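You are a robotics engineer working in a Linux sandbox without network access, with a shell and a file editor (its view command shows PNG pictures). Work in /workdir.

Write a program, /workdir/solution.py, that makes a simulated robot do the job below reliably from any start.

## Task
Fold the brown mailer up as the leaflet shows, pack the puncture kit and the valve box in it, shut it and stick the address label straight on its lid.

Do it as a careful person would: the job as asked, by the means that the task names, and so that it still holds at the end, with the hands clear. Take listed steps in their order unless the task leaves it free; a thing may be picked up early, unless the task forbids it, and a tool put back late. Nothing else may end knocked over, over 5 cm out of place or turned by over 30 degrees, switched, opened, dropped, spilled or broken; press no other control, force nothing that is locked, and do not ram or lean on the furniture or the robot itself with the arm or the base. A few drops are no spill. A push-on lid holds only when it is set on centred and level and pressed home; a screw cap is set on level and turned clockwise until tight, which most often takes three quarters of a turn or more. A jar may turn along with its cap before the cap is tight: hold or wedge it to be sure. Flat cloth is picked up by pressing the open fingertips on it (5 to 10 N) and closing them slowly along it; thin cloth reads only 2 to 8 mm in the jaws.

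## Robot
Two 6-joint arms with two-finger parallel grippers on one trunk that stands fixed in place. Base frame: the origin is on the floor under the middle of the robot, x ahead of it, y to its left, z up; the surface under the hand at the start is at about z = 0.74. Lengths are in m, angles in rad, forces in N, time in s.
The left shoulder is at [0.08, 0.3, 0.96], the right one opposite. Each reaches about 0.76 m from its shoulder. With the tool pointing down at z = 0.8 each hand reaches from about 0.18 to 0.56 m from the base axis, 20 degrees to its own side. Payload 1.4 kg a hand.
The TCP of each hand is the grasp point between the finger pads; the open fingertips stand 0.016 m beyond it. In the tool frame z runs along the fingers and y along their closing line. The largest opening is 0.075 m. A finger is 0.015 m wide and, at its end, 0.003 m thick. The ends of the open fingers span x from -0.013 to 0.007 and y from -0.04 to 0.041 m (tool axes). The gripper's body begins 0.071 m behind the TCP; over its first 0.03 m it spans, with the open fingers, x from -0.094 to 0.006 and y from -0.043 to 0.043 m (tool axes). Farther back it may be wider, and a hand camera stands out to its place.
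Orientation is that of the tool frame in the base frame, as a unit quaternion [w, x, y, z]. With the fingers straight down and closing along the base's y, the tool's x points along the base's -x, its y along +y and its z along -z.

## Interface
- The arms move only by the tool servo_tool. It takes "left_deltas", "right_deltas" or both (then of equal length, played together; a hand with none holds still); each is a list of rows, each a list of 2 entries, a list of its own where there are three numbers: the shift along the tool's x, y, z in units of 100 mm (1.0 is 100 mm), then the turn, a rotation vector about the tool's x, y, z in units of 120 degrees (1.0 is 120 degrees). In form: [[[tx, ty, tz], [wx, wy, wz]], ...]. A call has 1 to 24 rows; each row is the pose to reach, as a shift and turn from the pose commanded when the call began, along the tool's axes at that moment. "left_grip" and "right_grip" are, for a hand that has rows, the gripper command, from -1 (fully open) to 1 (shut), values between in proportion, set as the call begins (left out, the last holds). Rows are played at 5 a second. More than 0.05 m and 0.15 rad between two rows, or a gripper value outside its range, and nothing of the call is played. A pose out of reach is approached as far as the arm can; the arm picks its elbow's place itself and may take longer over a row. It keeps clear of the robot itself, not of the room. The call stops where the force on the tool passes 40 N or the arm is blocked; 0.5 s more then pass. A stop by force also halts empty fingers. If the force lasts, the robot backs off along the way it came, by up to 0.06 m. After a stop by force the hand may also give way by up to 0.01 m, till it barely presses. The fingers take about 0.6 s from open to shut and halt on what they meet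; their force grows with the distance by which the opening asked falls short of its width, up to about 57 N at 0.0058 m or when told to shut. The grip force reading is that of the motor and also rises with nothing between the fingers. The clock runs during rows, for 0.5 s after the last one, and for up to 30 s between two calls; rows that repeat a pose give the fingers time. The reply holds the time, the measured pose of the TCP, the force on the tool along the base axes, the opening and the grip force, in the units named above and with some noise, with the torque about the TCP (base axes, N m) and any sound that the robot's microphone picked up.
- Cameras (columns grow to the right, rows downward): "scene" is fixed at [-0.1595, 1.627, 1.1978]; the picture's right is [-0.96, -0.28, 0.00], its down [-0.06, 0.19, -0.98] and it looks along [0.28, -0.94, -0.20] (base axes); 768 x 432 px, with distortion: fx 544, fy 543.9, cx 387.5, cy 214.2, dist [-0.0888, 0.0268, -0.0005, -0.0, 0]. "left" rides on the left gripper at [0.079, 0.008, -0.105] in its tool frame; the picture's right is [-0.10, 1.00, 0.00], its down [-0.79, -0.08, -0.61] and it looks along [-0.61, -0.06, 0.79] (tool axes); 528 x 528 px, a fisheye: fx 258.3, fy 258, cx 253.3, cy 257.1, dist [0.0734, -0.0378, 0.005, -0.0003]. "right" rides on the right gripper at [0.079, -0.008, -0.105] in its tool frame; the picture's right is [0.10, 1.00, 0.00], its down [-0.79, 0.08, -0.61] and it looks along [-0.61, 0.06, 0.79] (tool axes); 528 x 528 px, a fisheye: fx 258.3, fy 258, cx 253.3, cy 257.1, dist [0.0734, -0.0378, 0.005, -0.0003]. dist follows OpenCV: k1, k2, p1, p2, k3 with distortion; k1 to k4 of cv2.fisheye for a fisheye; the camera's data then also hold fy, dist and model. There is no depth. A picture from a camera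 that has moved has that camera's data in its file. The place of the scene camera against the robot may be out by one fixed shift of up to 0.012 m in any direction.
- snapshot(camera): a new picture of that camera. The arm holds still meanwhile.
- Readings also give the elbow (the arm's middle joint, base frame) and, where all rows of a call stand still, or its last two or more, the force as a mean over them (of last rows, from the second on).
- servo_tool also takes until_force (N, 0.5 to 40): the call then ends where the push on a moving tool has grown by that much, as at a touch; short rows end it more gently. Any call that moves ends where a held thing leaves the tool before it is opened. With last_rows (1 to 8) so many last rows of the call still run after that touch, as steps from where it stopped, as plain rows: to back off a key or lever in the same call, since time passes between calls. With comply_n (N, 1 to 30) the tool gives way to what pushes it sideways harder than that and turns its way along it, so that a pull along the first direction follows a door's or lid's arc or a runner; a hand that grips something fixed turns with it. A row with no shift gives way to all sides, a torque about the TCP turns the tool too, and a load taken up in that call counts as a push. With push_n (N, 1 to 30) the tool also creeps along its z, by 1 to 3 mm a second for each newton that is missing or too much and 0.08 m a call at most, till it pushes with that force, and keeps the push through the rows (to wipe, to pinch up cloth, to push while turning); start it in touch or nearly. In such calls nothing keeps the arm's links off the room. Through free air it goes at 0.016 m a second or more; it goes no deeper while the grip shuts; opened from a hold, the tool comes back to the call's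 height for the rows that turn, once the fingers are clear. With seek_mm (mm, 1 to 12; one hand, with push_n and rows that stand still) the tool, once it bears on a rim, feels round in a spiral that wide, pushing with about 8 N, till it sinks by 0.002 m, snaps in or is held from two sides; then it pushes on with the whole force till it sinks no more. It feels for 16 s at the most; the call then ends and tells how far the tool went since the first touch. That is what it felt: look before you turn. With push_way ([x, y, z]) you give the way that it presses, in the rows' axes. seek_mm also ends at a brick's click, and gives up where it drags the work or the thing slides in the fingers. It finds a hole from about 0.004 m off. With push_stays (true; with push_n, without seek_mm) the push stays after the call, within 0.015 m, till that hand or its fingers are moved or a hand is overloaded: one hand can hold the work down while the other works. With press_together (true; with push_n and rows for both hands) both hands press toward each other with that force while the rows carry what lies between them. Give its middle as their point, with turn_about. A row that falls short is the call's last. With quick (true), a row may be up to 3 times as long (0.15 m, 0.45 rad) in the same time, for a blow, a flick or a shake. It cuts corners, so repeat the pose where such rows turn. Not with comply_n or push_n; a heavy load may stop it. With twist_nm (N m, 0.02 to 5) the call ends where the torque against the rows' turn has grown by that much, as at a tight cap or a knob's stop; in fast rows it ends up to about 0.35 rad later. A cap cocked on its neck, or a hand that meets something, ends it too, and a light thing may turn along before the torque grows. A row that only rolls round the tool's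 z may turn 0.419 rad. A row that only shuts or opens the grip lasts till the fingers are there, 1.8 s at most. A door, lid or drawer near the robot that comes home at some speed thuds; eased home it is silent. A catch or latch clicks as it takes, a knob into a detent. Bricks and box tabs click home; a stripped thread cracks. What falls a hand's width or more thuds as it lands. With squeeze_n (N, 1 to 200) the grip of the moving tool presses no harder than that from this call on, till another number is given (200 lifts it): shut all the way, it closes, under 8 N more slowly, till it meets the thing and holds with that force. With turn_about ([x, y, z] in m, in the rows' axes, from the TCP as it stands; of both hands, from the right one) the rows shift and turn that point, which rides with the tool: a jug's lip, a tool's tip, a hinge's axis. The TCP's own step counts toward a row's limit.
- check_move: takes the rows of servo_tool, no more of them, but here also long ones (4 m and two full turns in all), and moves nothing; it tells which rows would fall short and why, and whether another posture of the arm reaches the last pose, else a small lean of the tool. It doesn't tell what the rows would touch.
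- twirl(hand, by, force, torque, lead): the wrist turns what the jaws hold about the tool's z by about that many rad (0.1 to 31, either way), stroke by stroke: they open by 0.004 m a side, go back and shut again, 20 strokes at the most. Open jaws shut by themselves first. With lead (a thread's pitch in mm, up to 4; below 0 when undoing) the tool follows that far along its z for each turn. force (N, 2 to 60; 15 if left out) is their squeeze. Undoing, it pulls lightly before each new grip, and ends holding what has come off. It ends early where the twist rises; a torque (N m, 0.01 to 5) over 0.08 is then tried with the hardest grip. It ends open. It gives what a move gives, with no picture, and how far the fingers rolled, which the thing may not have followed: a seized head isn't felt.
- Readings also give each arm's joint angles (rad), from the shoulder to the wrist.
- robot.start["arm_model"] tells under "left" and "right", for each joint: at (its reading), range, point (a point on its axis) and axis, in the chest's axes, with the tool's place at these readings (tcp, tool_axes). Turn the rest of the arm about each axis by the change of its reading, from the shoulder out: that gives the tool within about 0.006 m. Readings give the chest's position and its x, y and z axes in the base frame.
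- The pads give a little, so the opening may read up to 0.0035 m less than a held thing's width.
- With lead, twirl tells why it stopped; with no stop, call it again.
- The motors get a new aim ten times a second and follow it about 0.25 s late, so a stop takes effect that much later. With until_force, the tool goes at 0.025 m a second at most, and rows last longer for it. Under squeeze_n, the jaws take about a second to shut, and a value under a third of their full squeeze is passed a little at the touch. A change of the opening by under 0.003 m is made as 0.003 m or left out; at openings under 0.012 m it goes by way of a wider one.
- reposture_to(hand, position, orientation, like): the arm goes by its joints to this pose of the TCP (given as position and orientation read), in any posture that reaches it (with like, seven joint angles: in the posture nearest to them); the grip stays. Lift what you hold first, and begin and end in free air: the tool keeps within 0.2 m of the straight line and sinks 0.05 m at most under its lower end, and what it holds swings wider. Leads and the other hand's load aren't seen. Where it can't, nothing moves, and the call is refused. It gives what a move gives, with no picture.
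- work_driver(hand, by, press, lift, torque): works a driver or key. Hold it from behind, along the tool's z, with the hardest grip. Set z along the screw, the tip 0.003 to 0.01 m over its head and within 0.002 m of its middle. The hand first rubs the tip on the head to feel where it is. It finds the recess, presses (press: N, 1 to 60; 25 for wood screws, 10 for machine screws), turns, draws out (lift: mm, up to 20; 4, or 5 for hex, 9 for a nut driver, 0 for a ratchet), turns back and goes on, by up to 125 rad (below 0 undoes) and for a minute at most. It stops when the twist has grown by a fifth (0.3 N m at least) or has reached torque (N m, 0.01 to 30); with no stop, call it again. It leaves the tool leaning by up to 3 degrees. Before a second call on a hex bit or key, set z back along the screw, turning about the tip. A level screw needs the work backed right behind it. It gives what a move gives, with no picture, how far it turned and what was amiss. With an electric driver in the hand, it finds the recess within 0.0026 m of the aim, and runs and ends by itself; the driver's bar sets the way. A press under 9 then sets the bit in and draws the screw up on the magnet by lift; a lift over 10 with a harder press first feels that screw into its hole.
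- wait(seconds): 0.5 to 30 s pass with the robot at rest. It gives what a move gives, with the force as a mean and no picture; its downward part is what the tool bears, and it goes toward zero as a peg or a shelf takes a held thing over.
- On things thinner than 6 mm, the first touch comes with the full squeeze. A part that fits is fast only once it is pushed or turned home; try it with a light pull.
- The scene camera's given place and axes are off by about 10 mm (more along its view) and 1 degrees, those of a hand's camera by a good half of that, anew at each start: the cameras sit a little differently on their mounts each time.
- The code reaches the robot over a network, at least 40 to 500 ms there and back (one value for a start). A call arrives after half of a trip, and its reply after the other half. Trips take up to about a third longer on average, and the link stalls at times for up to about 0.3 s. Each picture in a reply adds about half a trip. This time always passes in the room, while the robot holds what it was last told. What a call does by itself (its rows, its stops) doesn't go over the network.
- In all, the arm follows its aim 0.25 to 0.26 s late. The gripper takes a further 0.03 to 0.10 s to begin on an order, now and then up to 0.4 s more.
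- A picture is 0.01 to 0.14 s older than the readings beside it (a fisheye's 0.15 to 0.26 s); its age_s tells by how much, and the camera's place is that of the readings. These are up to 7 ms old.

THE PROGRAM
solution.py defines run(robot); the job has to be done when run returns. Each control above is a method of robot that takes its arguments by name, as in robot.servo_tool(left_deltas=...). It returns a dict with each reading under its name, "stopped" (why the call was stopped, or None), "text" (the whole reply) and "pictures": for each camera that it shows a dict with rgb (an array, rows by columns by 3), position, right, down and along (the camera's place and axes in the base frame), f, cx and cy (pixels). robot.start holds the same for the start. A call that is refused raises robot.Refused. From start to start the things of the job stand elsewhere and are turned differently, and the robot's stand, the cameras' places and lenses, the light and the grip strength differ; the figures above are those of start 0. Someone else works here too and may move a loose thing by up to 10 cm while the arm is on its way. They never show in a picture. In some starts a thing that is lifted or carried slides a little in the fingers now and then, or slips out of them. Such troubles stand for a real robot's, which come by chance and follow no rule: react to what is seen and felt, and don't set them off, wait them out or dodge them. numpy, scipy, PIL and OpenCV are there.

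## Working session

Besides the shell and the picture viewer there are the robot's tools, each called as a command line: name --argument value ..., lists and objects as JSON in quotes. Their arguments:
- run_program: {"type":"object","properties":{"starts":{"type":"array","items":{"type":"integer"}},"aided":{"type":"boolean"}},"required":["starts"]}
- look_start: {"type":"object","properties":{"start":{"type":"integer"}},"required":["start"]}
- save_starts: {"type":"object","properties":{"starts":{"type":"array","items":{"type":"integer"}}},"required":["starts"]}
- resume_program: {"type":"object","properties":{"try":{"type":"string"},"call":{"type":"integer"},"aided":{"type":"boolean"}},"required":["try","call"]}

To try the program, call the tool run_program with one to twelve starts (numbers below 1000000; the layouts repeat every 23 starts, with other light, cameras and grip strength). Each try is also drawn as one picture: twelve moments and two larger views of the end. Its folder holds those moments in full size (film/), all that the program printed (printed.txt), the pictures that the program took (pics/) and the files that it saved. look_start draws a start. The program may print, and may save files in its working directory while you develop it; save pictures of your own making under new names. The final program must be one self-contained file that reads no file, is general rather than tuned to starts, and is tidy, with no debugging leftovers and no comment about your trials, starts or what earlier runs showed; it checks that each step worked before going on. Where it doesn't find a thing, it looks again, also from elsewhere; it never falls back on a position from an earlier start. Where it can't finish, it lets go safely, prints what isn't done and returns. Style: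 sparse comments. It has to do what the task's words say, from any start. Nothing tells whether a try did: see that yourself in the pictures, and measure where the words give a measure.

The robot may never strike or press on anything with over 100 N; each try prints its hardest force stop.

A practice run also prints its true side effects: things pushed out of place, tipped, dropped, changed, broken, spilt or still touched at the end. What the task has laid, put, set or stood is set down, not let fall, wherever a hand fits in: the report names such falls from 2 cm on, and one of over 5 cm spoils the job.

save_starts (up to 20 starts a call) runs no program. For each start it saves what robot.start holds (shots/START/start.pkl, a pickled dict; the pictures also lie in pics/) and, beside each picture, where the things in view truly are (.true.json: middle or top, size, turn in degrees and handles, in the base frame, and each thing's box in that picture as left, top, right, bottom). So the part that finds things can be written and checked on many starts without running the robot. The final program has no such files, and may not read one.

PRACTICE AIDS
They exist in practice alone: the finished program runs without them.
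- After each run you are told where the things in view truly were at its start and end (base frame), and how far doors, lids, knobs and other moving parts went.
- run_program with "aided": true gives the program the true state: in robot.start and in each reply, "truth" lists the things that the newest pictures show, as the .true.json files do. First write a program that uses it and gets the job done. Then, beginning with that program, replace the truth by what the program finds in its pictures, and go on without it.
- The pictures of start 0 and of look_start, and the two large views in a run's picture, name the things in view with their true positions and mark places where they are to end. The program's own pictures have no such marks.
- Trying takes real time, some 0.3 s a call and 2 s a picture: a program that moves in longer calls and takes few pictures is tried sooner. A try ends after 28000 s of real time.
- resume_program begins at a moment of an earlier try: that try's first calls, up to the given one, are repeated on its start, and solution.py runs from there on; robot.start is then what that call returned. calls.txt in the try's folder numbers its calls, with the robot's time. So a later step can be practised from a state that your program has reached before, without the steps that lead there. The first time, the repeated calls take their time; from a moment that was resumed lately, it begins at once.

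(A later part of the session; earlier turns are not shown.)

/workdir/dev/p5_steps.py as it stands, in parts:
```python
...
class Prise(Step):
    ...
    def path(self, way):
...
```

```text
truly, at the start (base frame, m): brown mailer middle [0.443, 0.106, 0.741], turned -68.0 degrees; puncture kit middle [0.391, 0.404, 0.748], turned -130.0 degrees; brown mailer inside top [0.446, 0.107, 0.743], turned -68.0 degrees; valve box middle [0.532, 0.401, 0.748], turned -53.0 degrees; address label middle [0.329, -0.149, 0.815], turned -68.0 degrees; brown mailer left inner wall middle [0.379, 0.266, 0.741], turned to 0.0 degrees (shut 90.0, open 0.0); label feeder middle [0.354, -0.139, 0.777], turned -68.0 degrees; brown mailer left wall top middle [0.39, 0.238, 0.741], turned to 0.0 degrees (shut 90.0, open 0.0); brown mailer left outer wall middle [0.402, 0.209, 0.741], turned to 0.0 degrees (shut 90.0, open 0.0); brown mailer left front ear middle [0.321, 0.173, 0.741], turned to -0.0 degrees (shut 90.0, open 0.0); brown mailer right front ear middle [0.401, -0.026, 0.741], turned to -0.0 degrees (shut 90.0, open 0.0); brown mailer front wall middle [0.36, 0.073, 0.741], turned to 0.0 degrees (shut 90.0, open 0.0); brown mailer left back ear middle [0.485, 0.238, 0.741], turned to 0.0 degrees (shut 90.0, open 0.0); brown mailer right outer wall middle [0.483, 0.003, 0.741], turned to 0.0 degrees (shut 90.0, open 0.0); brown mailer right wall top middle [0.495, -0.026, 0.741], turned to 0.0 degrees (shut 90.0, open 0.0); brown mailer right inner wall middle [0.506, -0.054, 0.741], turned to 0.0 degrees (shut 90.0, open 0.0)
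truly, at the end (base frame, m): brown mailer middle [0.382, 0.053, 0.741], turned -90.0 degrees; brown mailer inside top [0.386, 0.053, 0.743], turned -90.0 degrees; address label middle [0.381, 0.037, 0.796], turned -90.0 degrees; brown mailer left wall top middle [0.382, 0.134, 0.797], turned to 82.9 degrees (shut 90.0, open 0.0); label feeder middle [0.354, -0.139, 0.777], turned -68.0 degrees; brown mailer left front ear middle [0.348, 0.133, 0.768], turned to 89.5 degrees (shut 90.0, open 0.0); brown mailer left outer wall middle [0.382, 0.137, 0.769], turned to 89.5 degrees (shut 90.0, open 0.0); brown mailer left inner wall middle [0.382, 0.13, 0.77], turned to 96.3 degrees (shut 90.0, open 0.0); brown mailer left lid wing middle [0.382, 0.123, 0.774], turned to 95.9 degrees (shut 90.0, open 0.0); brown mailer lid middle [0.383, 0.053, 0.794], turned to 91.0 degrees (shut 90.0, open 0.0); brown mailer front wall middle [0.32, 0.053, 0.769], turned to 89.3 degrees (shut 90.0, open 0.0); brown mailer tuck flap middle [0.323, 0.053, 0.768], turned to 88.5 degrees (shut 90.0, open 0.0); brown mailer right wall top middle [0.382, -0.027, 0.796], turned to 92.6 degrees (shut 90.0, open 0.0); brown mailer back wall middle [0.443, 0.053, 0.769], turned to 91.2 degrees (shut 90.0, open 0.0); brown mailer right outer wall middle [0.382, -0.03, 0.769], turned to 89.5 degrees (shut 90.0, open 0.0); brown mailer right inner wall middle [0.382, -0.023, 0.769], turned to 86.6 degrees (shut 90.0, open 0.0)
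truly, parts that move: brown mailer left inner wall turns from 90 (shut) to 0 (open) degrees: 0 at the start, 0 to 107.2 on the way, 96.3 at the end; brown mailer left wall top turns from 90 (shut) to 0 (open) degrees: 0 at the start, 0 to 99.6 on the way, 82.9 at the end; brown mailer left outer wall turns from 90 (shut) to 0 (open) degrees: 0 at the start, 0 to 90.5 on the way, 89.5 at the end; brown mailer left front ear turns from 90 (shut) to 0 (open) degrees: -0 at the start, -10.5 to 154.4 on the way, 89.5 at the end; brown mailer right front ear turns from 90 (shut) to 0 (open) degrees: -0 at the start, -10.5 to 161.7 on the way, 89.5 at the end; brown mailer front wall turns from 90 (shut) to 0 (open) degrees: 0 at the start, 0 to 139.7 on the way, 89.3 at the end; brown mailer left back ear turns from 90 (shut) to 0 (open) degrees: 0 at the start, -77 to 154.8 on the way, 89.6 at the end; brown mailer right outer wall turns from 90 (shut) to 0 (open) degrees: 0 at the start, 0 to 90.6 on the way, 89.5 at the end

start 75: the program ran to its end; ended at 2475 s after 871 calls; force stops 1, the hardest at 40 N; side effects: none; picture: runs/089_start75/film.png
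truly, at the start (base frame, m): brown mailer middle [0.34, 0.121, 0.741], turned -109.0 degrees; puncture kit middle [0.359, 0.399, 0.748], turned -168.0 degrees; brown mailer inside top [0.344, 0.12, 0.743], turned -109.0 degrees; valve box middle [0.493, 0.376, 0.748], turned 126.0 degrees; address label middle [0.512, -0.208, 0.815], turned -69.0 degrees; brown mailer right wall top middle [0.294, -0.013, 0.741], turned to 0.0 degrees (shut 90.0, open 0.0); brown mailer left front ear middle [0.292, 0.251, 0.741], turned to -0.0 degrees (shut 90.0, open 0.0); brown mailer right outer wall middle [0.304, 0.016, 0.741], turned to 0.0 degrees (shut 90.0, open 0.0); brown mailer right inner wall middle [0.285, -0.042, 0.741], turned to 0.0 degrees (shut 90.0, open 0.0); brown mailer right front ear middle [0.223, 0.048, 0.741], turned to -0.0 degrees (shut 90.0, open 0.0); brown mailer left outer wall middle [0.376, 0.226, 0.741], turned to 0.0 degrees (shut 90.0, open 0.0); brown mailer left wall top middle [0.386, 0.255, 0.741], turned to 0.0 degrees (shut 90.0, open 0.0); brown mailer left inner wall middle [0.396, 0.284, 0.741], turned to 0.0 degrees (shut 90.0, open 0.0); brown mailer right back ear middle [0.389, -0.009, 0.741], turned to 0.0 degrees (shut 90.0, open 0.0); brown mailer front wall middle [0.256, 0.149, 0.741], turned to 0.0 degrees (shut 90.0, open 0.0); brown mailer back wall middle [0.425, 0.092, 0.741], turned to -0.0 degrees (shut 90.0, open 0.0)
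truly, at the end (base frame, m): address label middle [0.37, -0.004, 0.796], turned -101.0 degrees; brown mailer left wall top middle [0.386, 0.093, 0.797], turned to 82.1 degrees (shut 90.0, open 0.0); brown mailer left front ear middle [0.352, 0.099, 0.768], turned to 89.5 degrees (shut 90.0, open 0.0); brown mailer left outer wall middle [0.387, 0.097, 0.769], turned to 89.5 degrees (shut 90.0, open 0.0); brown mailer left inner wall middle [0.386, 0.09, 0.77], turned to 97.1 degrees (shut 90.0, open 0.0); brown mailer left lid wing middle [0.384, 0.083, 0.774], turned to 95.4 degrees (shut 90.0, open 0.0); brown mailer right wall top middle [0.358, -0.065, 0.796], turned to 92.5 degrees (shut 90.0, open 0.0); brown mailer right outer wall middle [0.357, -0.068, 0.769], turned to 89.5 degrees (shut 90.0, open 0.0); brown mailer right inner wall middle [0.359, -0.061, 0.769], turned to 86.8 degrees (shut 90.0, open 0.0); brown mailer right lid wing middle [0.359, -0.056, 0.774], turned to 91.4 degrees (shut 90.0, open 0.0); brown mailer front wall middle [0.311, 0.025, 0.769], turned to 89.4 degrees (shut 90.0, open 0.0); brown mailer tuck flap middle [0.314, 0.025, 0.768], turned to 88.4 degrees (shut 90.0, open 0.0); brown mailer lid middle [0.373, 0.014, 0.794], turned to 91.1 degrees (shut 90.0, open 0.0); label feeder middle [0.536, -0.198, 0.777], turned -69.0 degrees; brown mailer back wall middle [0.432, 0.004, 0.769], turned to 91.1 degrees (shut 90.0, open 0.0)
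truly, parts that move: brown mailer right wall top turns from 90 (shut) to 0 (open) degrees: 0 at the start, -1.1 to 98 on the way, 92.5 at the end; brown mailer left front ear turns from 90 (shut) to 0 (open) degrees: -0 at the start, -3 to 158.6 on the way, 89.5 at the end; brown mailer right outer wall turns from 90 (shut) to 0 (open) degrees: 0 at the start, 0 to 90.5 on the way, 89.5 at the end; brown mailer right inner wall turns from 90 (shut) to 0 (open) degrees: 0 at the start, -0.9 to 109.8 on the way, 86.8 at the end; brown mailer right front ear turns from 90 (shut) to 0 (open) degrees: -0 at the start, -3 to 156.9 on the way, 89.5 at the end; brown mailer left outer wall turns from 90 (shut) to 0 (open) degrees: 0 at the start, 0 to 90.5 on the way, 89.5 at the end; brown mailer left wall top turns from 90 (shut) to 0 (open) degrees: 0 at the start, 0 to 98.7 on the way, 82.1 at the end; brown mailer left inner wall turns from 90 (shut) to 0 (open) degrees: 0 at the start, 0 to 110.4 on the way, 97.1 at the end
trying again: snag stopped in row 5 (left hand): the force on the tool passed its limit at 40 N (the readings are from after the stop); the commanded pose is now the measured one

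start 84: the program ran to its end; ended at 2102 s after 854 calls; force stops 0; side effects: none; picture: runs/089_start84/film.png
truly, at the start (base frame, m): brown mailer middle [0.442, 0.046, 0.741], turned -153.0 degrees; puncture kit middle [0.387, 0.246, 0.748], turned -8.0 degrees; brown mailer inside top [0.443, 0.043, 0.743], turned -153.0 degrees; valve box middle [0.506, 0.301, 0.748], turned 96.0 degrees; address label middle [0.325, -0.212, 0.815], turned -91.0 degrees; brown mailer front wall middle [0.401, 0.125, 0.741], turned to 0.0 degrees (shut 90.0, open 0.0); brown mailer right inner wall middle [0.288, -0.032, 0.741], turned to 0.0 degrees (shut 90.0, open 0.0); brown mailer right wall top middle [0.315, -0.018, 0.741], turned to 0.0 degrees (shut 90.0, open 0.0); brown mailer right front ear middle [0.306, 0.076, 0.741], turned to -0.0 degrees (shut 90.0, open 0.0); brown mailer right outer wall middle [0.343, -0.004, 0.741], turned to 0.0 degrees (shut 90.0, open 0.0); brown mailer right back ear middle [0.386, -0.08, 0.741], turned to 0.0 degrees (shut 90.0, open 0.0); brown mailer left front ear middle [0.497, 0.173, 0.741], turned to -0.0 degrees (shut 90.0, open 0.0); label feeder middle [0.351, -0.212, 0.777], turned -91.0 degrees; brown mailer right lid wing middle [0.44, -0.154, 0.741], turned to 0.0 degrees (shut 90.0, open 0.0); brown mailer left outer wall middle [0.54, 0.097, 0.741], turned to 0.0 degrees (shut 90.0, open 0.0); brown mailer back wall middle [0.482, -0.033, 0.741], turned to -0.0 degrees (shut 90.0, open 0.0)
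truly, at the end (base frame, m): brown mailer middle [0.393, 0.032, 0.741], turned -117.0 degrees; brown mailer inside top [0.397, 0.03, 0.743], turned -117.0 degrees; address label middle [0.386, 0.016, 0.796], turned -117.0 degrees; label feeder middle [0.351, -0.212, 0.777], turned -91.0 degrees; brown mailer left wall top middle [0.43, 0.103, 0.796], turned to 92.6 degrees (shut 90.0, open 0.0); brown mailer right wall top middle [0.356, -0.039, 0.796], turned to 92.6 degrees (shut 90.0, open 0.0); brown mailer left outer wall middle [0.432, 0.106, 0.769], turned to 89.5 degrees (shut 90.0, open 0.0); brown mailer left inner wall middle [0.428, 0.1, 0.769], turned to 86.7 degrees (shut 90.0, open 0.0); brown mailer left lid wing middle [0.424, 0.093, 0.774], turned to 100.8 degrees (shut 90.0, open 0.0); brown mailer front wall middle [0.338, 0.061, 0.769], turned to 89.4 degrees (shut 90.0, open 0.0); brown mailer tuck flap middle [0.341, 0.059, 0.768], turned to 88.0 degrees (shut 90.0, open 0.0); brown mailer right outer wall middle [0.355, -0.042, 0.769], turned to 89.5 degrees (shut 90.0, open 0.0); brown mailer right inner wall middle [0.358, -0.036, 0.769], turned to 86.7 degrees (shut 90.0, open 0.0); brown mailer right lid wing middle [0.361, -0.03, 0.774], turned to 95.0 degrees (shut 90.0, open 0.0); brown mailer right front ear middle [0.326, -0.023, 0.768], turned to 89.5 degrees (shut 90.0, open 0.0); brown mailer lid middle [0.394, 0.032, 0.794], turned to 91.5 degrees (shut 90.0, open 0.0)
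truly, parts that move: brown mailer front wall turns from 90 (shut) to 0 (open) degrees: 0 at the start, 0 to 137.1 on the way, 89.4 at the end; brown mailer right inner wall turns from 90 (shut) to 0 (open) degrees: 0 at the start, 0 to 110.4 on the way, 86.7 at the end; brown mailer right wall top turns from 90 (shut) to 0 (open) degrees: 0 at the start, 0 to 99.3 on the way, 92.6 at the end; brown mailer right front ear turns from 90 (shut) to 0 (open) degrees: -0 at the start, -5.1 to 153 on the way, 89.5 at the end; brown mailer right outer wall turns from 90 (shut) to 0 (open) degrees: 0 at the start, -0.3 to 90.5 on the way, 89.5 at the end; brown mailer right back ear turns from 90 (shut) to 0 (open) degrees: 0 at the start, -61.7 to 152.2 on the way, 89.5 at the end; brown mailer left front ear turns from 90 (shut) to 0 (open) degrees: -0 at the start, -5.1 to 151.1 on the way, 89.5 at the end; brown mailer right lid wing turns from 90 (shut) to 0 (open) degrees: 0 at the start, 0 to 159.5 on the way, 95 at the end

start 88: the program ran to its end; ended at 2079 s after 813 calls; force stops 0; side effects: none; picture: runs/089_start88/film.png
truly, at the start (base frame, m): brown mailer middle [0.457, 0.023, 0.741], turned 153.0 degrees; puncture kit middle [0.224, 0.216, 0.748], turned 170.0 degrees; brown mailer inside top [0.455, 0.02, 0.743], turned 153.0 degrees; valve box middle [0.262, 0.34, 0.748], turned -77.0 degrees; address label middle [0.317, -0.369, 0.815], turned -106.0 degrees; brown mailer right lid wing middle [0.295, -0.095, 0.741], turned to 0.0 degrees (shut 90.0, open 0.0); brown mailer lid middle [0.378, -0.135, 0.741], turned to -0.0 degrees (shut 90.0, open 0.0); brown mailer tuck flap middle [0.341, -0.209, 0.741], turned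 to -0.0 degrees (shut 90.0, open 0.0); brown mailer right back ear middle [0.322, -0.007, 0.741], turned to 0.0 degrees (shut 90.0, open 0.0); brown mailer right inner wall middle [0.303, 0.1, 0.741], turned to 0.0 degrees (shut 90.0, open 0.0); brown mailer back wall middle [0.417, -0.057, 0.741], turned to -0.0 degrees (shut 90.0, open 0.0); brown mailer right wall top middle [0.33, 0.087, 0.741], turned to 0.0 degrees (shut 90.0, open 0.0); brown mailer right front ear middle [0.4, 0.15, 0.741], turned to -0.0 degrees (shut 90.0, open 0.0); brown mailer right outer wall middle [0.358, 0.073, 0.741], turned to 0.0 degrees (shut 90.0, open 0.0); brown mailer left lid wing middle [0.46, -0.177, 0.741], turned to 0.0 degrees (shut 90.0, open 0.0); brown mailer left back ear middle [0.514, -0.103, 0.741], turned to 0.0 degrees (shut 90.0, open 0.0)
truly, at the end (base frame, m): brown mailer middle [0.386, 0.039, 0.741], turned -120.0 degrees; brown mailer inside top [0.39, 0.037, 0.743], turned -120.0 degrees; address label middle [0.377, 0.024, 0.796], turned -120.0 degrees; label feeder middle [0.342, -0.376, 0.777], turned -106.0 degrees; brown mailer left front ear middle [0.397, 0.126, 0.768], turned to 89.5 degrees (shut 90.0, open 0.0); brown mailer left wall top middle [0.426, 0.109, 0.797], turned to 85.0 degrees (shut 90.0, open 0.0); brown mailer front wall middle [0.333, 0.07, 0.769], turned to 89.4 degrees (shut 90.0, open 0.0); brown mailer left outer wall middle [0.428, 0.112, 0.769], turned to 89.5 degrees (shut 90.0, open 0.0); brown mailer left lid wing middle [0.421, 0.1, 0.774], turned to 96.6 degrees (shut 90.0, open 0.0); brown mailer tuck flap middle [0.335, 0.069, 0.768], turned to 88.1 degrees (shut 90.0, open 0.0); brown mailer left inner wall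 middle [0.424, 0.105, 0.77], turned to 94.2 degrees (shut 90.0, open 0.0); brown mailer lid middle [0.387, 0.039, 0.794], turned to 91.4 degrees (shut 90.0, open 0.0); brown mailer right wall top middle [0.346, -0.03, 0.797], turned to 83.0 degrees (shut 90.0, open 0.0); brown mailer right outer wall middle [0.344, -0.033, 0.769], turned to 89.5 degrees (shut 90.0, open 0.0); mailer leaflet middle [0.621, -0.419, 0.873], turned -81.0 degrees; brown mailer right inner wall middle [0.348, -0.027, 0.77], turned to 96.2 degrees (shut 90.0, open 0.0)
truly, parts that move: brown mailer right lid wing turns from 90 (shut) to 0 (open) degrees: 0 at the start, 0 to 157.8 on the way, 94 at the end; brown mailer lid turns from 90 (shut) to 0 (open) degrees: -0 at the start, -3 to 91.5 on the way, 91.4 at the end; brown mailer tuck flap turns from 90 (shut) to 0 (open) degrees: -0 at the start, -4.2 to 131.8 on the way, 88.1 at the end; brown mailer right back ear turns from 90 (shut) to 0 (open) degrees: 0 at the start, -32.4 to 152.4 on the way, 89.5 at the end; brown mailer right inner wall turns from 90 (shut) to 0 (open) degrees: 0 at the start, 0 to 110.4 on the way, 96.2 at the end; brown mailer back wall turns from 90 (shut) to 0 (open) degrees: -0 at the start, -0 to 149.1 on the way, 90.8 at the end; brown mailer right wall top turns from 90 (shut) to 0 (open) degrees: 0 at the start, 0 to 97.9 on the way, 83 at the end; brown mailer right front ear turns from 90 (shut) to 0 (open) degrees: -0 at the start, -5 to 155.5 on the way, 89.5 at the end
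trying again: moved puncture kit
```

```bash
cd /workdir; cp solution.py tmp/final_089.py; md5sum solution.py; ls runs/089_start64 runs/089_start64/film; python3 -c "
from PIL import Image
print(Image.open('runs/089_start64/film.png').size)"; grep -n -i "stopped\|40 N" runs/089_start64/calls.txt runs/089_start75/calls.txt | head; tail -3 runs/089_start64/calls.txt | cut -c1-200
```

```text
edf6308bfa2c286df5d278d756b7940c  solution.py
runs/089_start64:
calls.txt
film
film.png
pics
printed.txt
solution.py

runs/089_start64/film:
00_0s.png
01_53s.png
02_125s.png
03_230s.png
04_368s.png
05_585s.png
06_826s.png
07_1076s.png
08_1329s.png
09_1643s.png
10_2022s.png
11_2449s.png
(1280, 1000)
869 2442.2 s servo_tool
870 2445.1 s servo_tool
871 2448.9 s servo_tool
```

View /workdir/runs/089_start64/film.png

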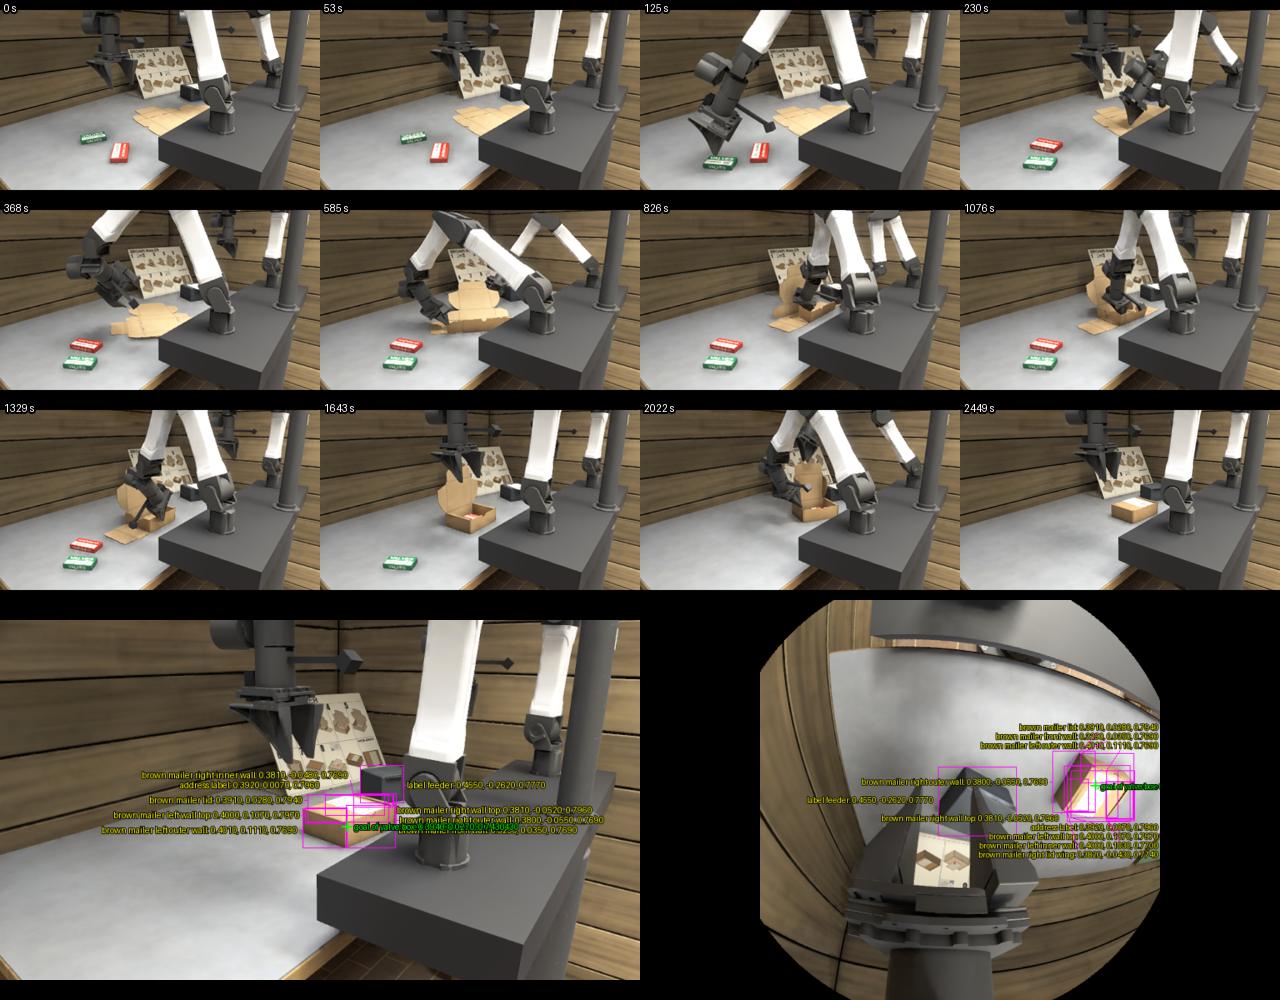

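```bash
cd /workdir; cat > tmp/ends.py <<'EOF'
import sys,glob,os,cv2,numpy as np
num=lambda f:int(os.path.basename(f).split('_')[0])
ims=[]
for d in sorted(glob.glob(f'/workdir/runs/{int(sys.argv[1]):03d}_*')):
    fs=sorted([f for f in glob.glob(d+'/pics/*.png') if 'scene' not in f],key=num)
    for f in fs[-2:]:
        im=cv2.resize(cv2.imread(f)[::-1,::-1][130:450,104:424].copy(),(250,250),interpolation=cv2.INTER_AREA)
        cv2.putText(im,d.split('start')[1],(3,16),0,0.55,(0,255,255),2); ims.append(im)
while len(ims)%6: ims.append(ims[0]*0)
cv2.imwrite('/workdir/tmp/a.png',np.vstack([np.hstack(ims[i:i+6]) for i in range(0,len(ims),6)]))
EOF
python3 tmp/ends.py 89
```

```text
(no output)
```

View /workdir/tmp/a.png

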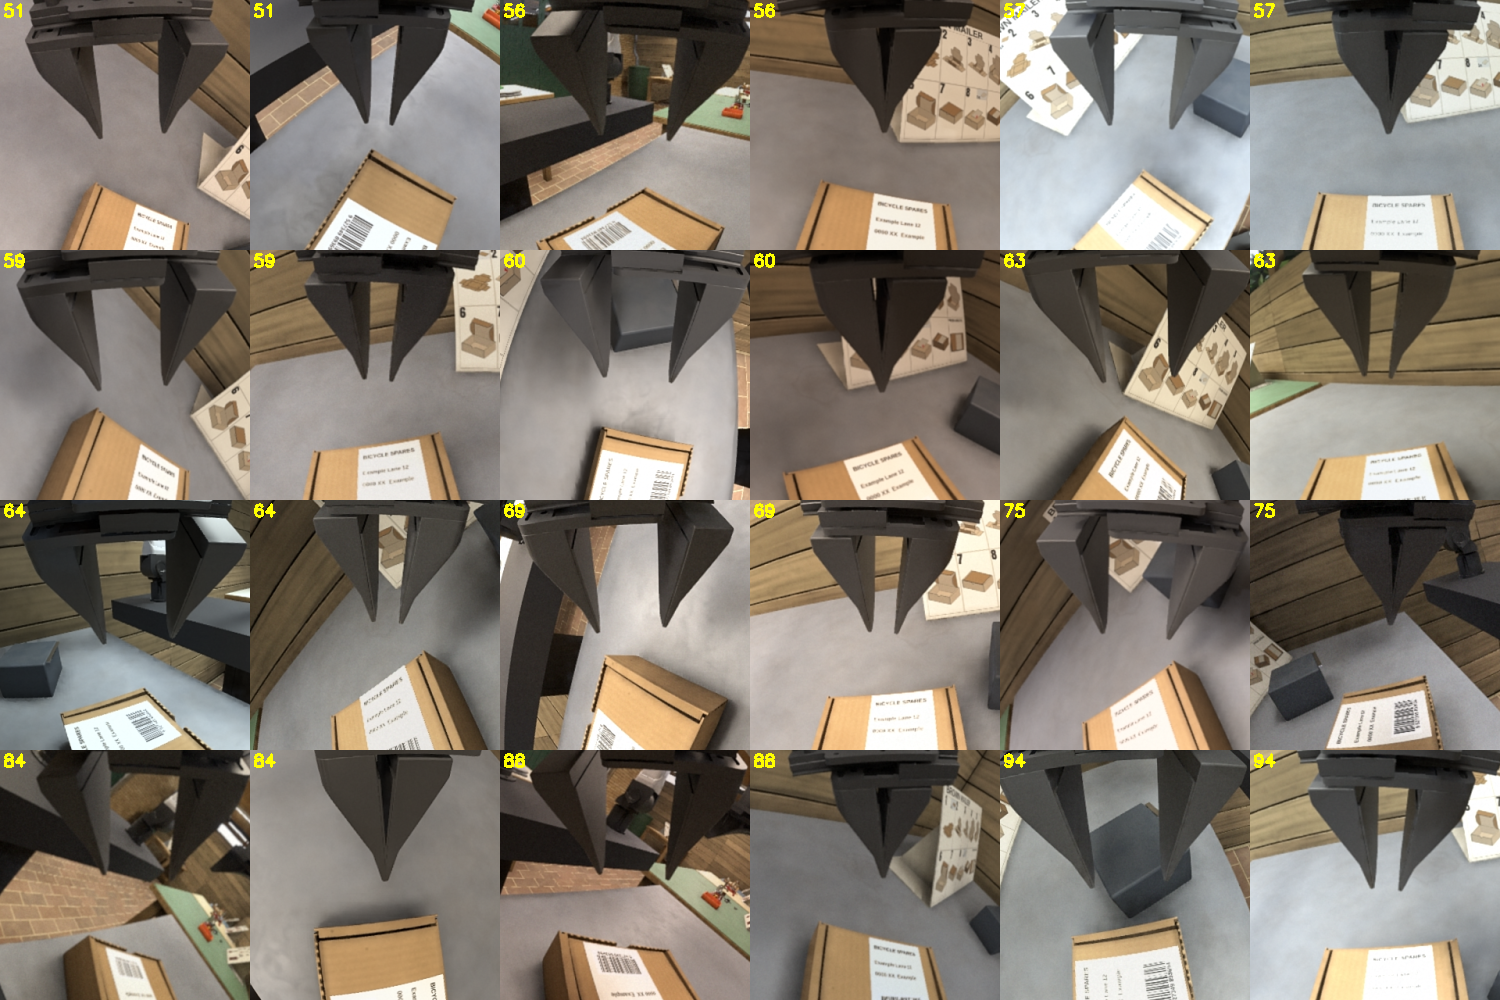

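```bash
cd /workdir/runs; for f in 07[5-9]*/log.txt 08*/log.txt; do n=$(grep -n "^SNAG.*passed its limit" $f | cut -d: -f1); for k in $n; do echo "== $f:$k $(head -$k $f | grep '^PLAN' | tail -1 | cut -c1-80)"; sed -n "$((k-4)),$((k-1))p" $f | cut -c1-190; done; done | head -90
```

```text
== 076_start0/log.txt:1422 PLAN Roll inner_l 20.5 left [-1, 5, 30] seat [(25, -88), -1, 30]
666 l [-82.3  16.   59.2] e [-18.6  15.8  12.8] F [-9. -7. 15.] g 57.7/0 w[3.2 1.3 2.5] mailer=(424, 131, 741, -97, 0) inner_l=2 outer_l=91 front_ear_l=92 back_ear_l=93
667 l [-77.1  14.9  57.4] e [-9.8 14.7 29.1] F [ -9. -15.  29.] g 46.3/0 w[ 3.4 -0.4  0.6] top_l=26 front_ear_l=93
668 l [-72.1  18.4  64.6] e [-1.2 18.2 42.7] F [-1. -1.  4.] g 35.1/0 w[ 4.1 -3.5 -0.5] mailer=(425, 131, 742, -97, 0) top_l=17 outer_l=90 front_ear_l=91 back_ear_l=92
   !! stopped in row 3 (left hand): the force on the tool passed its limit at 42 N (the readings are from after the stop); the commanded pose is now the measured one ['stopped in row 3 (left
== 079_start11/log.txt:205 PLAN Front front 25.6 right 0/0/45 0/0/45 0/0/45 0/0/45 seat [-45.  10.   3.] (3
100 r [  35.  -108.1   20.2] e [ 0.   0.2 -0.5] F [-0. -0.  2.] g 30.0/0  
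101 r [  34.8 -108.1   15.4] e [-0.2  0.2  2.7] F [ 1. -7.  9.] g 29.9/0  
102 r [  34.5 -103.8   15. ] e [-0.5 -5.8  2.3] F [-1.  2. -1.] g 29.9/0  mailer=(421, 69, 742, -54, 0)
   !! stopped in row 5 (right hand): the force on the tool passed its limit at 40 N (the readings are from after the stop); the commanded pose is now the measured one ['stopped in row 5 (rig
== 079_start4/log.txt:958 PLAN Roll inner_r 14.4 right [1, -15, 20] seat [(0, -88), 1, -45]
477 r [78.7 -8.4 26.3] e [-0.3  0.9  0.3] F [-4.  3. -1.] g 9.2/19  front=89
478 r [77.6 -8.3 19.8] e [-1.4  1.   3.8] F [-1.  1.  4.] g 12.9/0  inner_r=107.6 top_r=69.7
479 r [75.2 -8.1  9.9] e [-3.8  1.3 -2.1] F [-0. -1.  3.] g 10.7/2  mailer=(359, 129, 741, -92, 0) inner_r=109.2 top_r=69.4
   !! stopped in row 4 (right hand): the force on the tool passed its limit at 40 N (the readings are from after the stop); the commanded pose is now the measured one ['stopped in row 4 (rig
== 084_start40/log.txt:853 PLAN Roll inner_r 21.6 right [1, -15, 20] seat [(0, -88), 1, -45]
476 r [ 80.3 -10.5  16.7] e [ 1.3 -1.2  0.7] F [ 0. -1.  0.] g 8.9/25  mailer=(422, 160, 741, -91, 0) top_r=70.1
477 r [79.6 -9.5 17.5] e [ 0.6 -0.1  1.4] F [ 1. -1.  0.] g 11.5/5  mailer=(422, 160, 742, -91, 0) inner_r=108.9 top_r=69.6
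478 r [76.9 -9.6 11.1] e [-2.1 -0.3 -0.9] F [-0.  1.  2.] g 10.6/5  mailer=(422, 160, 741, -91, 0) inner_r=109.3
   !! stopped in row 4 (right hand): the force on the tool passed its limit at 40 N (the readings are from after the stop); the commanded pose is now the measured one ['stopped in row 4 (rig
```

```bash
cd /workdir/runs; python3 - <<'EOF'
for d in ('089_start64','089_start75'):
    L=[l.split() for l in open(d+'/calls.txt') if l[0].isdigit()]
    print(d, L[0], len(L))
    s=''.join({'servo_tool':'m','snapshot':'S','wait':'w','reposture_to':'R'}.get(l[3],'?') for l in L)
    for i in range(0,len(s),100): print('%4d %6s %s'%(i+1,L[i][1],s[i:i+100]))
EOF
cat 089_start64/pics/$(ls 089_start64/pics | grep json | head -1); sed -n '/^class Body/,$p' /workdir/dev/p1_arm.py
```

```text
089_start64 ['1', '4.1', 's', 'servo_tool'] 871
   1    4.1 mmSmSmSmSmmSmSmSmSmSmSmSmmSmSmSmSmSmmmmSmmmmSSmmmmmSmSmmSmmSmSmmmmSmmSSmmmmmSmSmmSmSmmmSmmmmmmmmmRmm
 101  270.2 mmRmSmmmSmSmmSmmmSmmmmmmmmmSmmSmSmmmSmmmmmmmmmmmwmmmmmSmmSmSmmmmSmmmSmmSmmmSmmmmmmmmmmmwmmmmmSmmSmSm
 201  580.1 mmSmmmmmmmmmmwmmmmmmSmmmmSmSmmmSmmmmmmmmmmmwmmmmmSmmmSmSmmmmmmmmmSmmmSmmmmSmmmmSmmmmmmmmmmwmmmmmSmmS
 301  889.3 mSmmmmSmmmmmmmmmmwmmmmmSmmSmmmSmmmmmmmmSmmmmSmmmSmmmSmmmmmmmmmmmmwmmmmmSmmmSmmmmmSmmmmwmmmmmSmmmmSmm
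 401 1178.1 mSmmmmmmmmSmmmmSmmmmSmmmmmSmmmmmmmmmmmmmmmmmmmmmmmmmmmmmmmmmmmmmmmSmmmmSmmmmSmmmmSmmSmmSmmmmmSmmmmmm
 501 1437.7 mmmmmmmmmmmmmmmmmmmmmmmmRmmmmSmmRmmSmmSmmmmSmmmSmmmSmSmmmmSmmmSSmmmmmSmmSmmmmSmmmSmSmmmmSmmSSmmmmmmm
 601 1684.4 SmSmmmSmmmmSmmmmmmSmmmmmmmmmmwmmmmmmmmSmmmSmmmSmmmmmmmmmSmmmSmSmmmmmSmmmmmmmmmmwmmmmmmmSmmmSmSmmmmmm
 701 1967.9 mmmmmmSmmmSmmmmSmmmSmmmmmmmmmwmmmmmmmmSmmmSmSmmmmmmmmSmmSmmSmmmmmSmmmmmmmmmmmmmmmmmmmmmwmmmRmmSmRmmS
 801 2235.3 mmmSmmwmmmSmmSmSmmSmmmmmmmSmmmmSmmmmmmmSmmSmmSmmmmmmmmmmmmwmmmmSmmmSmmm
089_start75 ['1', '4.5', 's', 'servo_tool'] 871
   1    4.5 mmSmSmSmSmmSmSmSmSmSmSmSmmmSmSmSmSmSmmmmSmmmSSmmmmmSmSmmSmSmmmSmmmmmmmmSmmmSmmmSmmSmmmmmmmmmSmmmSmSm
 101  295.7 mmmmmmmmmSmmSmmSmmmmmmmmmRRmSmmSmmSmmmmSmmmmmmmmmmmwmmmmmmSmmSmmmSmmmmSmmSmmSmmmmSmmmmmmmmmmmwmmmmmm
 201  608.7 SmmSmSmmmmmSmmmmmmmmmmmmwmmmmmSmmSmSmSmmmmmSmmSSmmmmmmmSmmSmmmSmmSmmmmmmmmmSmmSmSmmmSmmmmmmmmmmwmmmm
 301  898.1 mSmmSmSmmmmSmmmmmmmmmmmwmmmmmSmmSmmSmmmSmmmmmmmmmmwmmmmmmSmmmSmSmmmmmmmmmSmmmSmmSmmmmSmmmmmmmmmmwmmm
 401 1189.0 mmSmmmSmmmmSmmmmwmmmmmSmmmSmmmSmmmmmSmmmmmmmmmmmmmmmmmmmmmmmmmmmmmmmmmmmmmmmSmmmmSmmmmSmmmmmSmmmSmSm
 501 1457.2 mmmmSmmmmmmmmmmmmmmmmmmmmmmmmmmmmmmmmmmmmmmmmSmmmSmmSmmmmSmmmSmmmSmSmmmmmSmmSSmmmmmmSmSmmmSmmmSmSmmm
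 601 1705.2 mSmmSSmmmmmmmSmSmmmSmmmSmmmmmmmSmmmmmmmmmmmwmmmmmmmmSmmmSmmmSmmmmmmmmmSmmSmSmmmmmmSmmmmmmmmmmwmmmmmm
 701 1982.3 mSmmmmSmSmmmmmmmmSmmmSmmmSmmmSmmmmmmmmmwmmmmmmmmSmmmSmSmmmmmmmmSmmmSmmmSmmmmSmmmmmmmmmmmmmmmmmmwmmmm
 801 2256.9 mSmmSmmSmmwmmmSmmSmSmSmmmmmmmmmSmmmSmmmmmmmSmmSmSmmmmmmmmmmmmwmmmSmmSmm
{"position": [0.2799, 0.371, 1.059], "right": [0.109, 0.9941, -0.0044], "down": [0.7836, -0.0832, 0.6158], "along": [0.6117, -0.0706, -0.7879], "f": 258.3, "cx": 253.3, "cy": 257.1, "fy": 258.0, "dist": [0.0734, -0.0378, 0.005, -0.0003], "model": "fisheye", "age_s": 0.219}class Body:
    """Both arms, moved in true fingertip poses."""

    def __init__(self, robot):
        self.robot = robot
        self.left, self.right = self.arms = [Arm(name, robot.start) for name in HANDS]
        self.reply, self.clicks, self.busy = robot.start, 0, []

    def take(self, reply):
        for arm in self.arms:
            arm.read(reply)
        self.reply = self.hear(reply)

    def hear(self, reply):
        self.clicks += reply.get("text", "").count("click")
        return reply

    def play(self, paths, speed=0.12, grips=None, rest=1, **options):
        """paths: arm -> waypoints (tip, R[, push]); a push is the wrench that the fingertip is to exert."""
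        arms = self.busy = list(paths)
        tracks = [[(*arm.aim, arm.push)] + [(w[0], w[1], w[2] if len(w) > 2 else SLACK) for w in paths[arm]]
                  for arm in arms]
        commands = {arm: arm.commands([r[:2] for r in rows], [r[2] for r in rows])
                    for arm, rows in zip(arms, resample(tracks, speed, rest))}
        for arm, grip in (grips or {}).items():
            arm.grip = float(np.clip(grip, -1, 1))
        return self.send(commands, **options)

    def send(self, commands, again=3, **options):
        count = len(next(iter(commands.values())))
        for part in np.array_split(np.arange(count), -(-count // 24)):
            call = dict(options)
            for arm, poses in commands.items():
                call[arm.name + "_deltas"] = arm.rows([poses[k] for k in part])
                call[arm.name + "_grip"] = arm.grip
                arm.command = poses[part[-1]]
            try:
                self.take(self.robot.servo_tool(**call))
                stopped = self.reply["stopped"] or "out of reach" * ("out of reach" in self.reply["text"])
            except self.robot.Refused as refusal:
                stopped = f"refused: {refusal}"
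            trace(self, list(commands))  # DEV
            row = re.search(r"row (\d+).*left the tool", stopped)
            if row and again and all(arm.cargo is None for arm in self.arms):
                return self.send(self.rejoin(commands, part[min(int(row[1]), len(part)) - 1]), again - 1, **options)
            if stopped:
                for arm in self.arms if self.reply["stopped"] else commands:
                    arm.lose_command()
                    arm.relax()
                raise Snag(stopped)

    def rejoin(self, commands, row):
        """A stop has reset both arms' commands: the rows that lead back to them and go on from the given one."""
        rest = [commands[arm][row:] if arm in commands else [arm.command] for arm in self.arms]
        for arm in self.arms:
            arm.lose_command()
        back = resample([[(*arm.command, SLACK), (*rows[0], SLACK)] for arm, rows in zip(self.arms, rest)], 0.06, 0)
        count = max(map(len, rest))
        return {arm: [row[:2] for row in lead] + (rows * count)[:count] for arm, lead, rows in zip(self.arms, back, rest)}

    def resync(self, arm):
        """In free air: make the robot's commanded pose the one that is reckoned with here."""
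        tip, R = arm.command = forward(arm.side, arm.q)
        with suppress(self.robot.Refused):
            self.take(self.robot.reposture_to(hand=arm.name, position=list(tip - R @ TIP), like=self.reply[arm.name + "_joint angles"],
                                              orientation=list(np.roll(Rotation.from_matrix(R).as_quat(), 1))))
        arm.aim, arm.bias, arm.adrift = arm.pose, np.zeros(6), False

    def settle(self, *arms, within=2.5 * MM, tries=2):
        """In free air: nudge each joint on through its friction till the fingertip is at its aim."""
        for _ in range(tries):
            commands = {}
            for arm in arms:
                if norm(arm.tip - arm.aim[0]) < within:
                    continue
                miss = arm.miss()
                moving = np.abs(miss) > 0.0012
                onward = moving & (np.sign(miss) == np.sign(arm.lead))
                arm.bias = np.clip(arm.bias + np.where(onward, 0.8, 0.4 * moving) * miss, -0.012, 0.012)
                arm.lead = np.where(moving, np.sign(miss), arm.lead)
                commands[arm] = arm.commands([arm.aim], [arm.push]) * 2
            if not commands:
                break
            self.send(commands)

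    def rebase(self, arm, cal):
        """A new calibration; the aim is renamed so that the arm stays put."""
        q = arm.joints_for(*arm.aim)
        arm.cal = cal
        arm.aim = forward(arm.side, q + arm.slack(q, 0))
```

```bash
cd /workdir; grep -n "#" solution.py | cut -c1-170; echo; grep -n -i "start\b\|trial\|earlier\|run\b\|print(" solution.py | cut -c1-150 | grep -v "at_start\|floor.start\|self.start" | head -40; sed -n '/^def run/,$p' solution.py
```

```text
97:# ---------------------------------------------------------------- arms
105:# The give beyond the motors, which the readings don't show.
108:# Per arm: joint offsets, sag, backlash, camera shift, camera turn.
190:        # Points of what the hand carries, in its axes, and the pose at which it took that up.
382:# ---------------------------------------------------------------- cameras
485:# ---------------------------------------------------------------- the mailer's shape
520:# The state is x, y, yaw, the crease angles, and how far the whole is rocked about the back crease.
553:# Visible edge points; along is a millimetre of the edge in the picture, and plain tells that the table lies behind.
634:# ---------------------------------------------------------------- estimating
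689:    # The state before creases were bent, till their new angles have been seen.
890:# ---------------------------------------------------------------- keeping clear
892:# Balls (x, y, z, radius) in mm from the fingertip, in the tool's axes.
902:# The robot keeps its own links farther apart than it does its hands.
1008:    # By what share chance may sway the choice among plans, so that one that has failed isn't made again.
1010:    # A pose of the mailer at which the next step keeps failing.
1137:# ---------------------------------------------------------------- choosing how to do a step
1139:# A fingertip pose in the mailer's frame, with the jaws' gap and the force to exert.
1203:    # The room that it wants, and poses of the mailer (x, y, yaw in degrees) near which it tends to have it.
1283:# ---------------------------------------------------------------- where to put the mailer
1376:# ---------------------------------------------------------------- the steps
1520:        # The hand that reaches farther across goes first.
1608:# How far each ball of the hand may be off when the fingertip is right.
1650:        # Till it yields again, a crease that has been bent before takes less force.
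1813:        # So far over, the ears bear on the side walls and bend back.
1861:    # Outer, top and inner crease angles; the hand's lean; the jaws' gap; the force.
1872:            # A side that has been bent before curls over sooner.
1890:            # The outer finger stands the wall up again.
1923:        # A light pinch that slips down the wall draws the tabs into their slots.
1966:    # The hand's pitch, how far off the box's middle it grips (mm), and by how much its jaws are askew.
2118:    # While the wedge is let go: the lid's angle, the hand's lean, the jaws' gap and the force on the lid.
2154:        # The deeper the fingers have got, the wider they stay: a tuck that is bent too far no longer holds the lid.
2228:        # What lies behind the free end may be as bright as the label, so that edge is taken in last.
2268:# ---------------------------------------------------------------- finding things
2399:# ---------------------------------------------------------------- the job
2401:# Hand poses (x, y, z, heading, pitch) from which the table is seen, as for the left hand.
2702:                # The side has to pass in front of the lid's wing, and over the back wall's ear.

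182:    def __init__(self, name, start):
192:        model, picture = start["arm_model"][name], start["pictures"][name]
200:        self.read(start)
296:        self.left, self.right = self.arms = [Arm(name, robot.start) for name in HANDS]
297:        self.reply, self.clicks, self.busy = robot.start, 0, []
597:        mask, start = np.zeros(view.votes.shape, np.uint8), 0
600:            cv2.fillPoly(mask, [pixels[start:start + len(contour)]], 1, shift=4)
601:            start += len(contour)
608:        sight, run = unit(points - view.p), np.cross(out, up)
609:        across = unit(np.cross(run, sight))
614:        along = view.project(points + run * MM) - pixels
698:            picture = body.robot.start["pictures"][arm.name]
713:        start = STATE + CAL * (arm.side < 0)
714:        return slice(start, start + CAL)
813:        roamed = max((best_pose(np.array(start), views) for start in starts), key=partial(likeness, views=views))
814:        found = [self.creases(start, views, before, loose, wide) for start in [roamed] + [state] * int(travel(state[:3], roamed[:3]) > 0.012)]
952:        start = np.r_[self.centre, self.yaw]
953:        x, info = start.copy(), np.diag(vec(0.03, 0.03, height_sd, 0.5) ** -2)
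972:                x -= np.linalg.solve(info + J.T @ (J * weight[:, None]), info @ (x - start) + J.T @ (weight * error))
1621:    """For each tilt at the middle key: the cost of the easiest run of tilts through all keys, and that run."""
1740:            for run in runs[np.argsort(cost)[:8]]:
1741:                least = min(ease[run, columns].min(), sweeps[columns[:-1], run[:-1], run[1:]].min())
1742:                found.append((min(least, ENOUGH) + 0.2 * least - 5e-4 * self.turning[run[1:], run[:-1]].sum() / 0.08,
1743:                              arm, (pick(keys, (run, columns)), away[run[0]]), centres[run, columns]))
2790:        print("trying again:", type(snag).__name__.lower(), snag)
2833:def run(robot):
2842:        print("giving up:", repr(reason))
2846:        print("not done:", part)
def run(robot):
    job = Job(robot)
    try:
        job.persist(job.survey)
        job.persist(job.calibrate)
        for _ in range(70):
            if not job.advance():
                break
    except Exception as reason:
        print("giving up:", repr(reason))
    with suppress(GiveUp):
        job.persist(job.let_go)
    for part in job.undone():
        print("not done:", part)
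```

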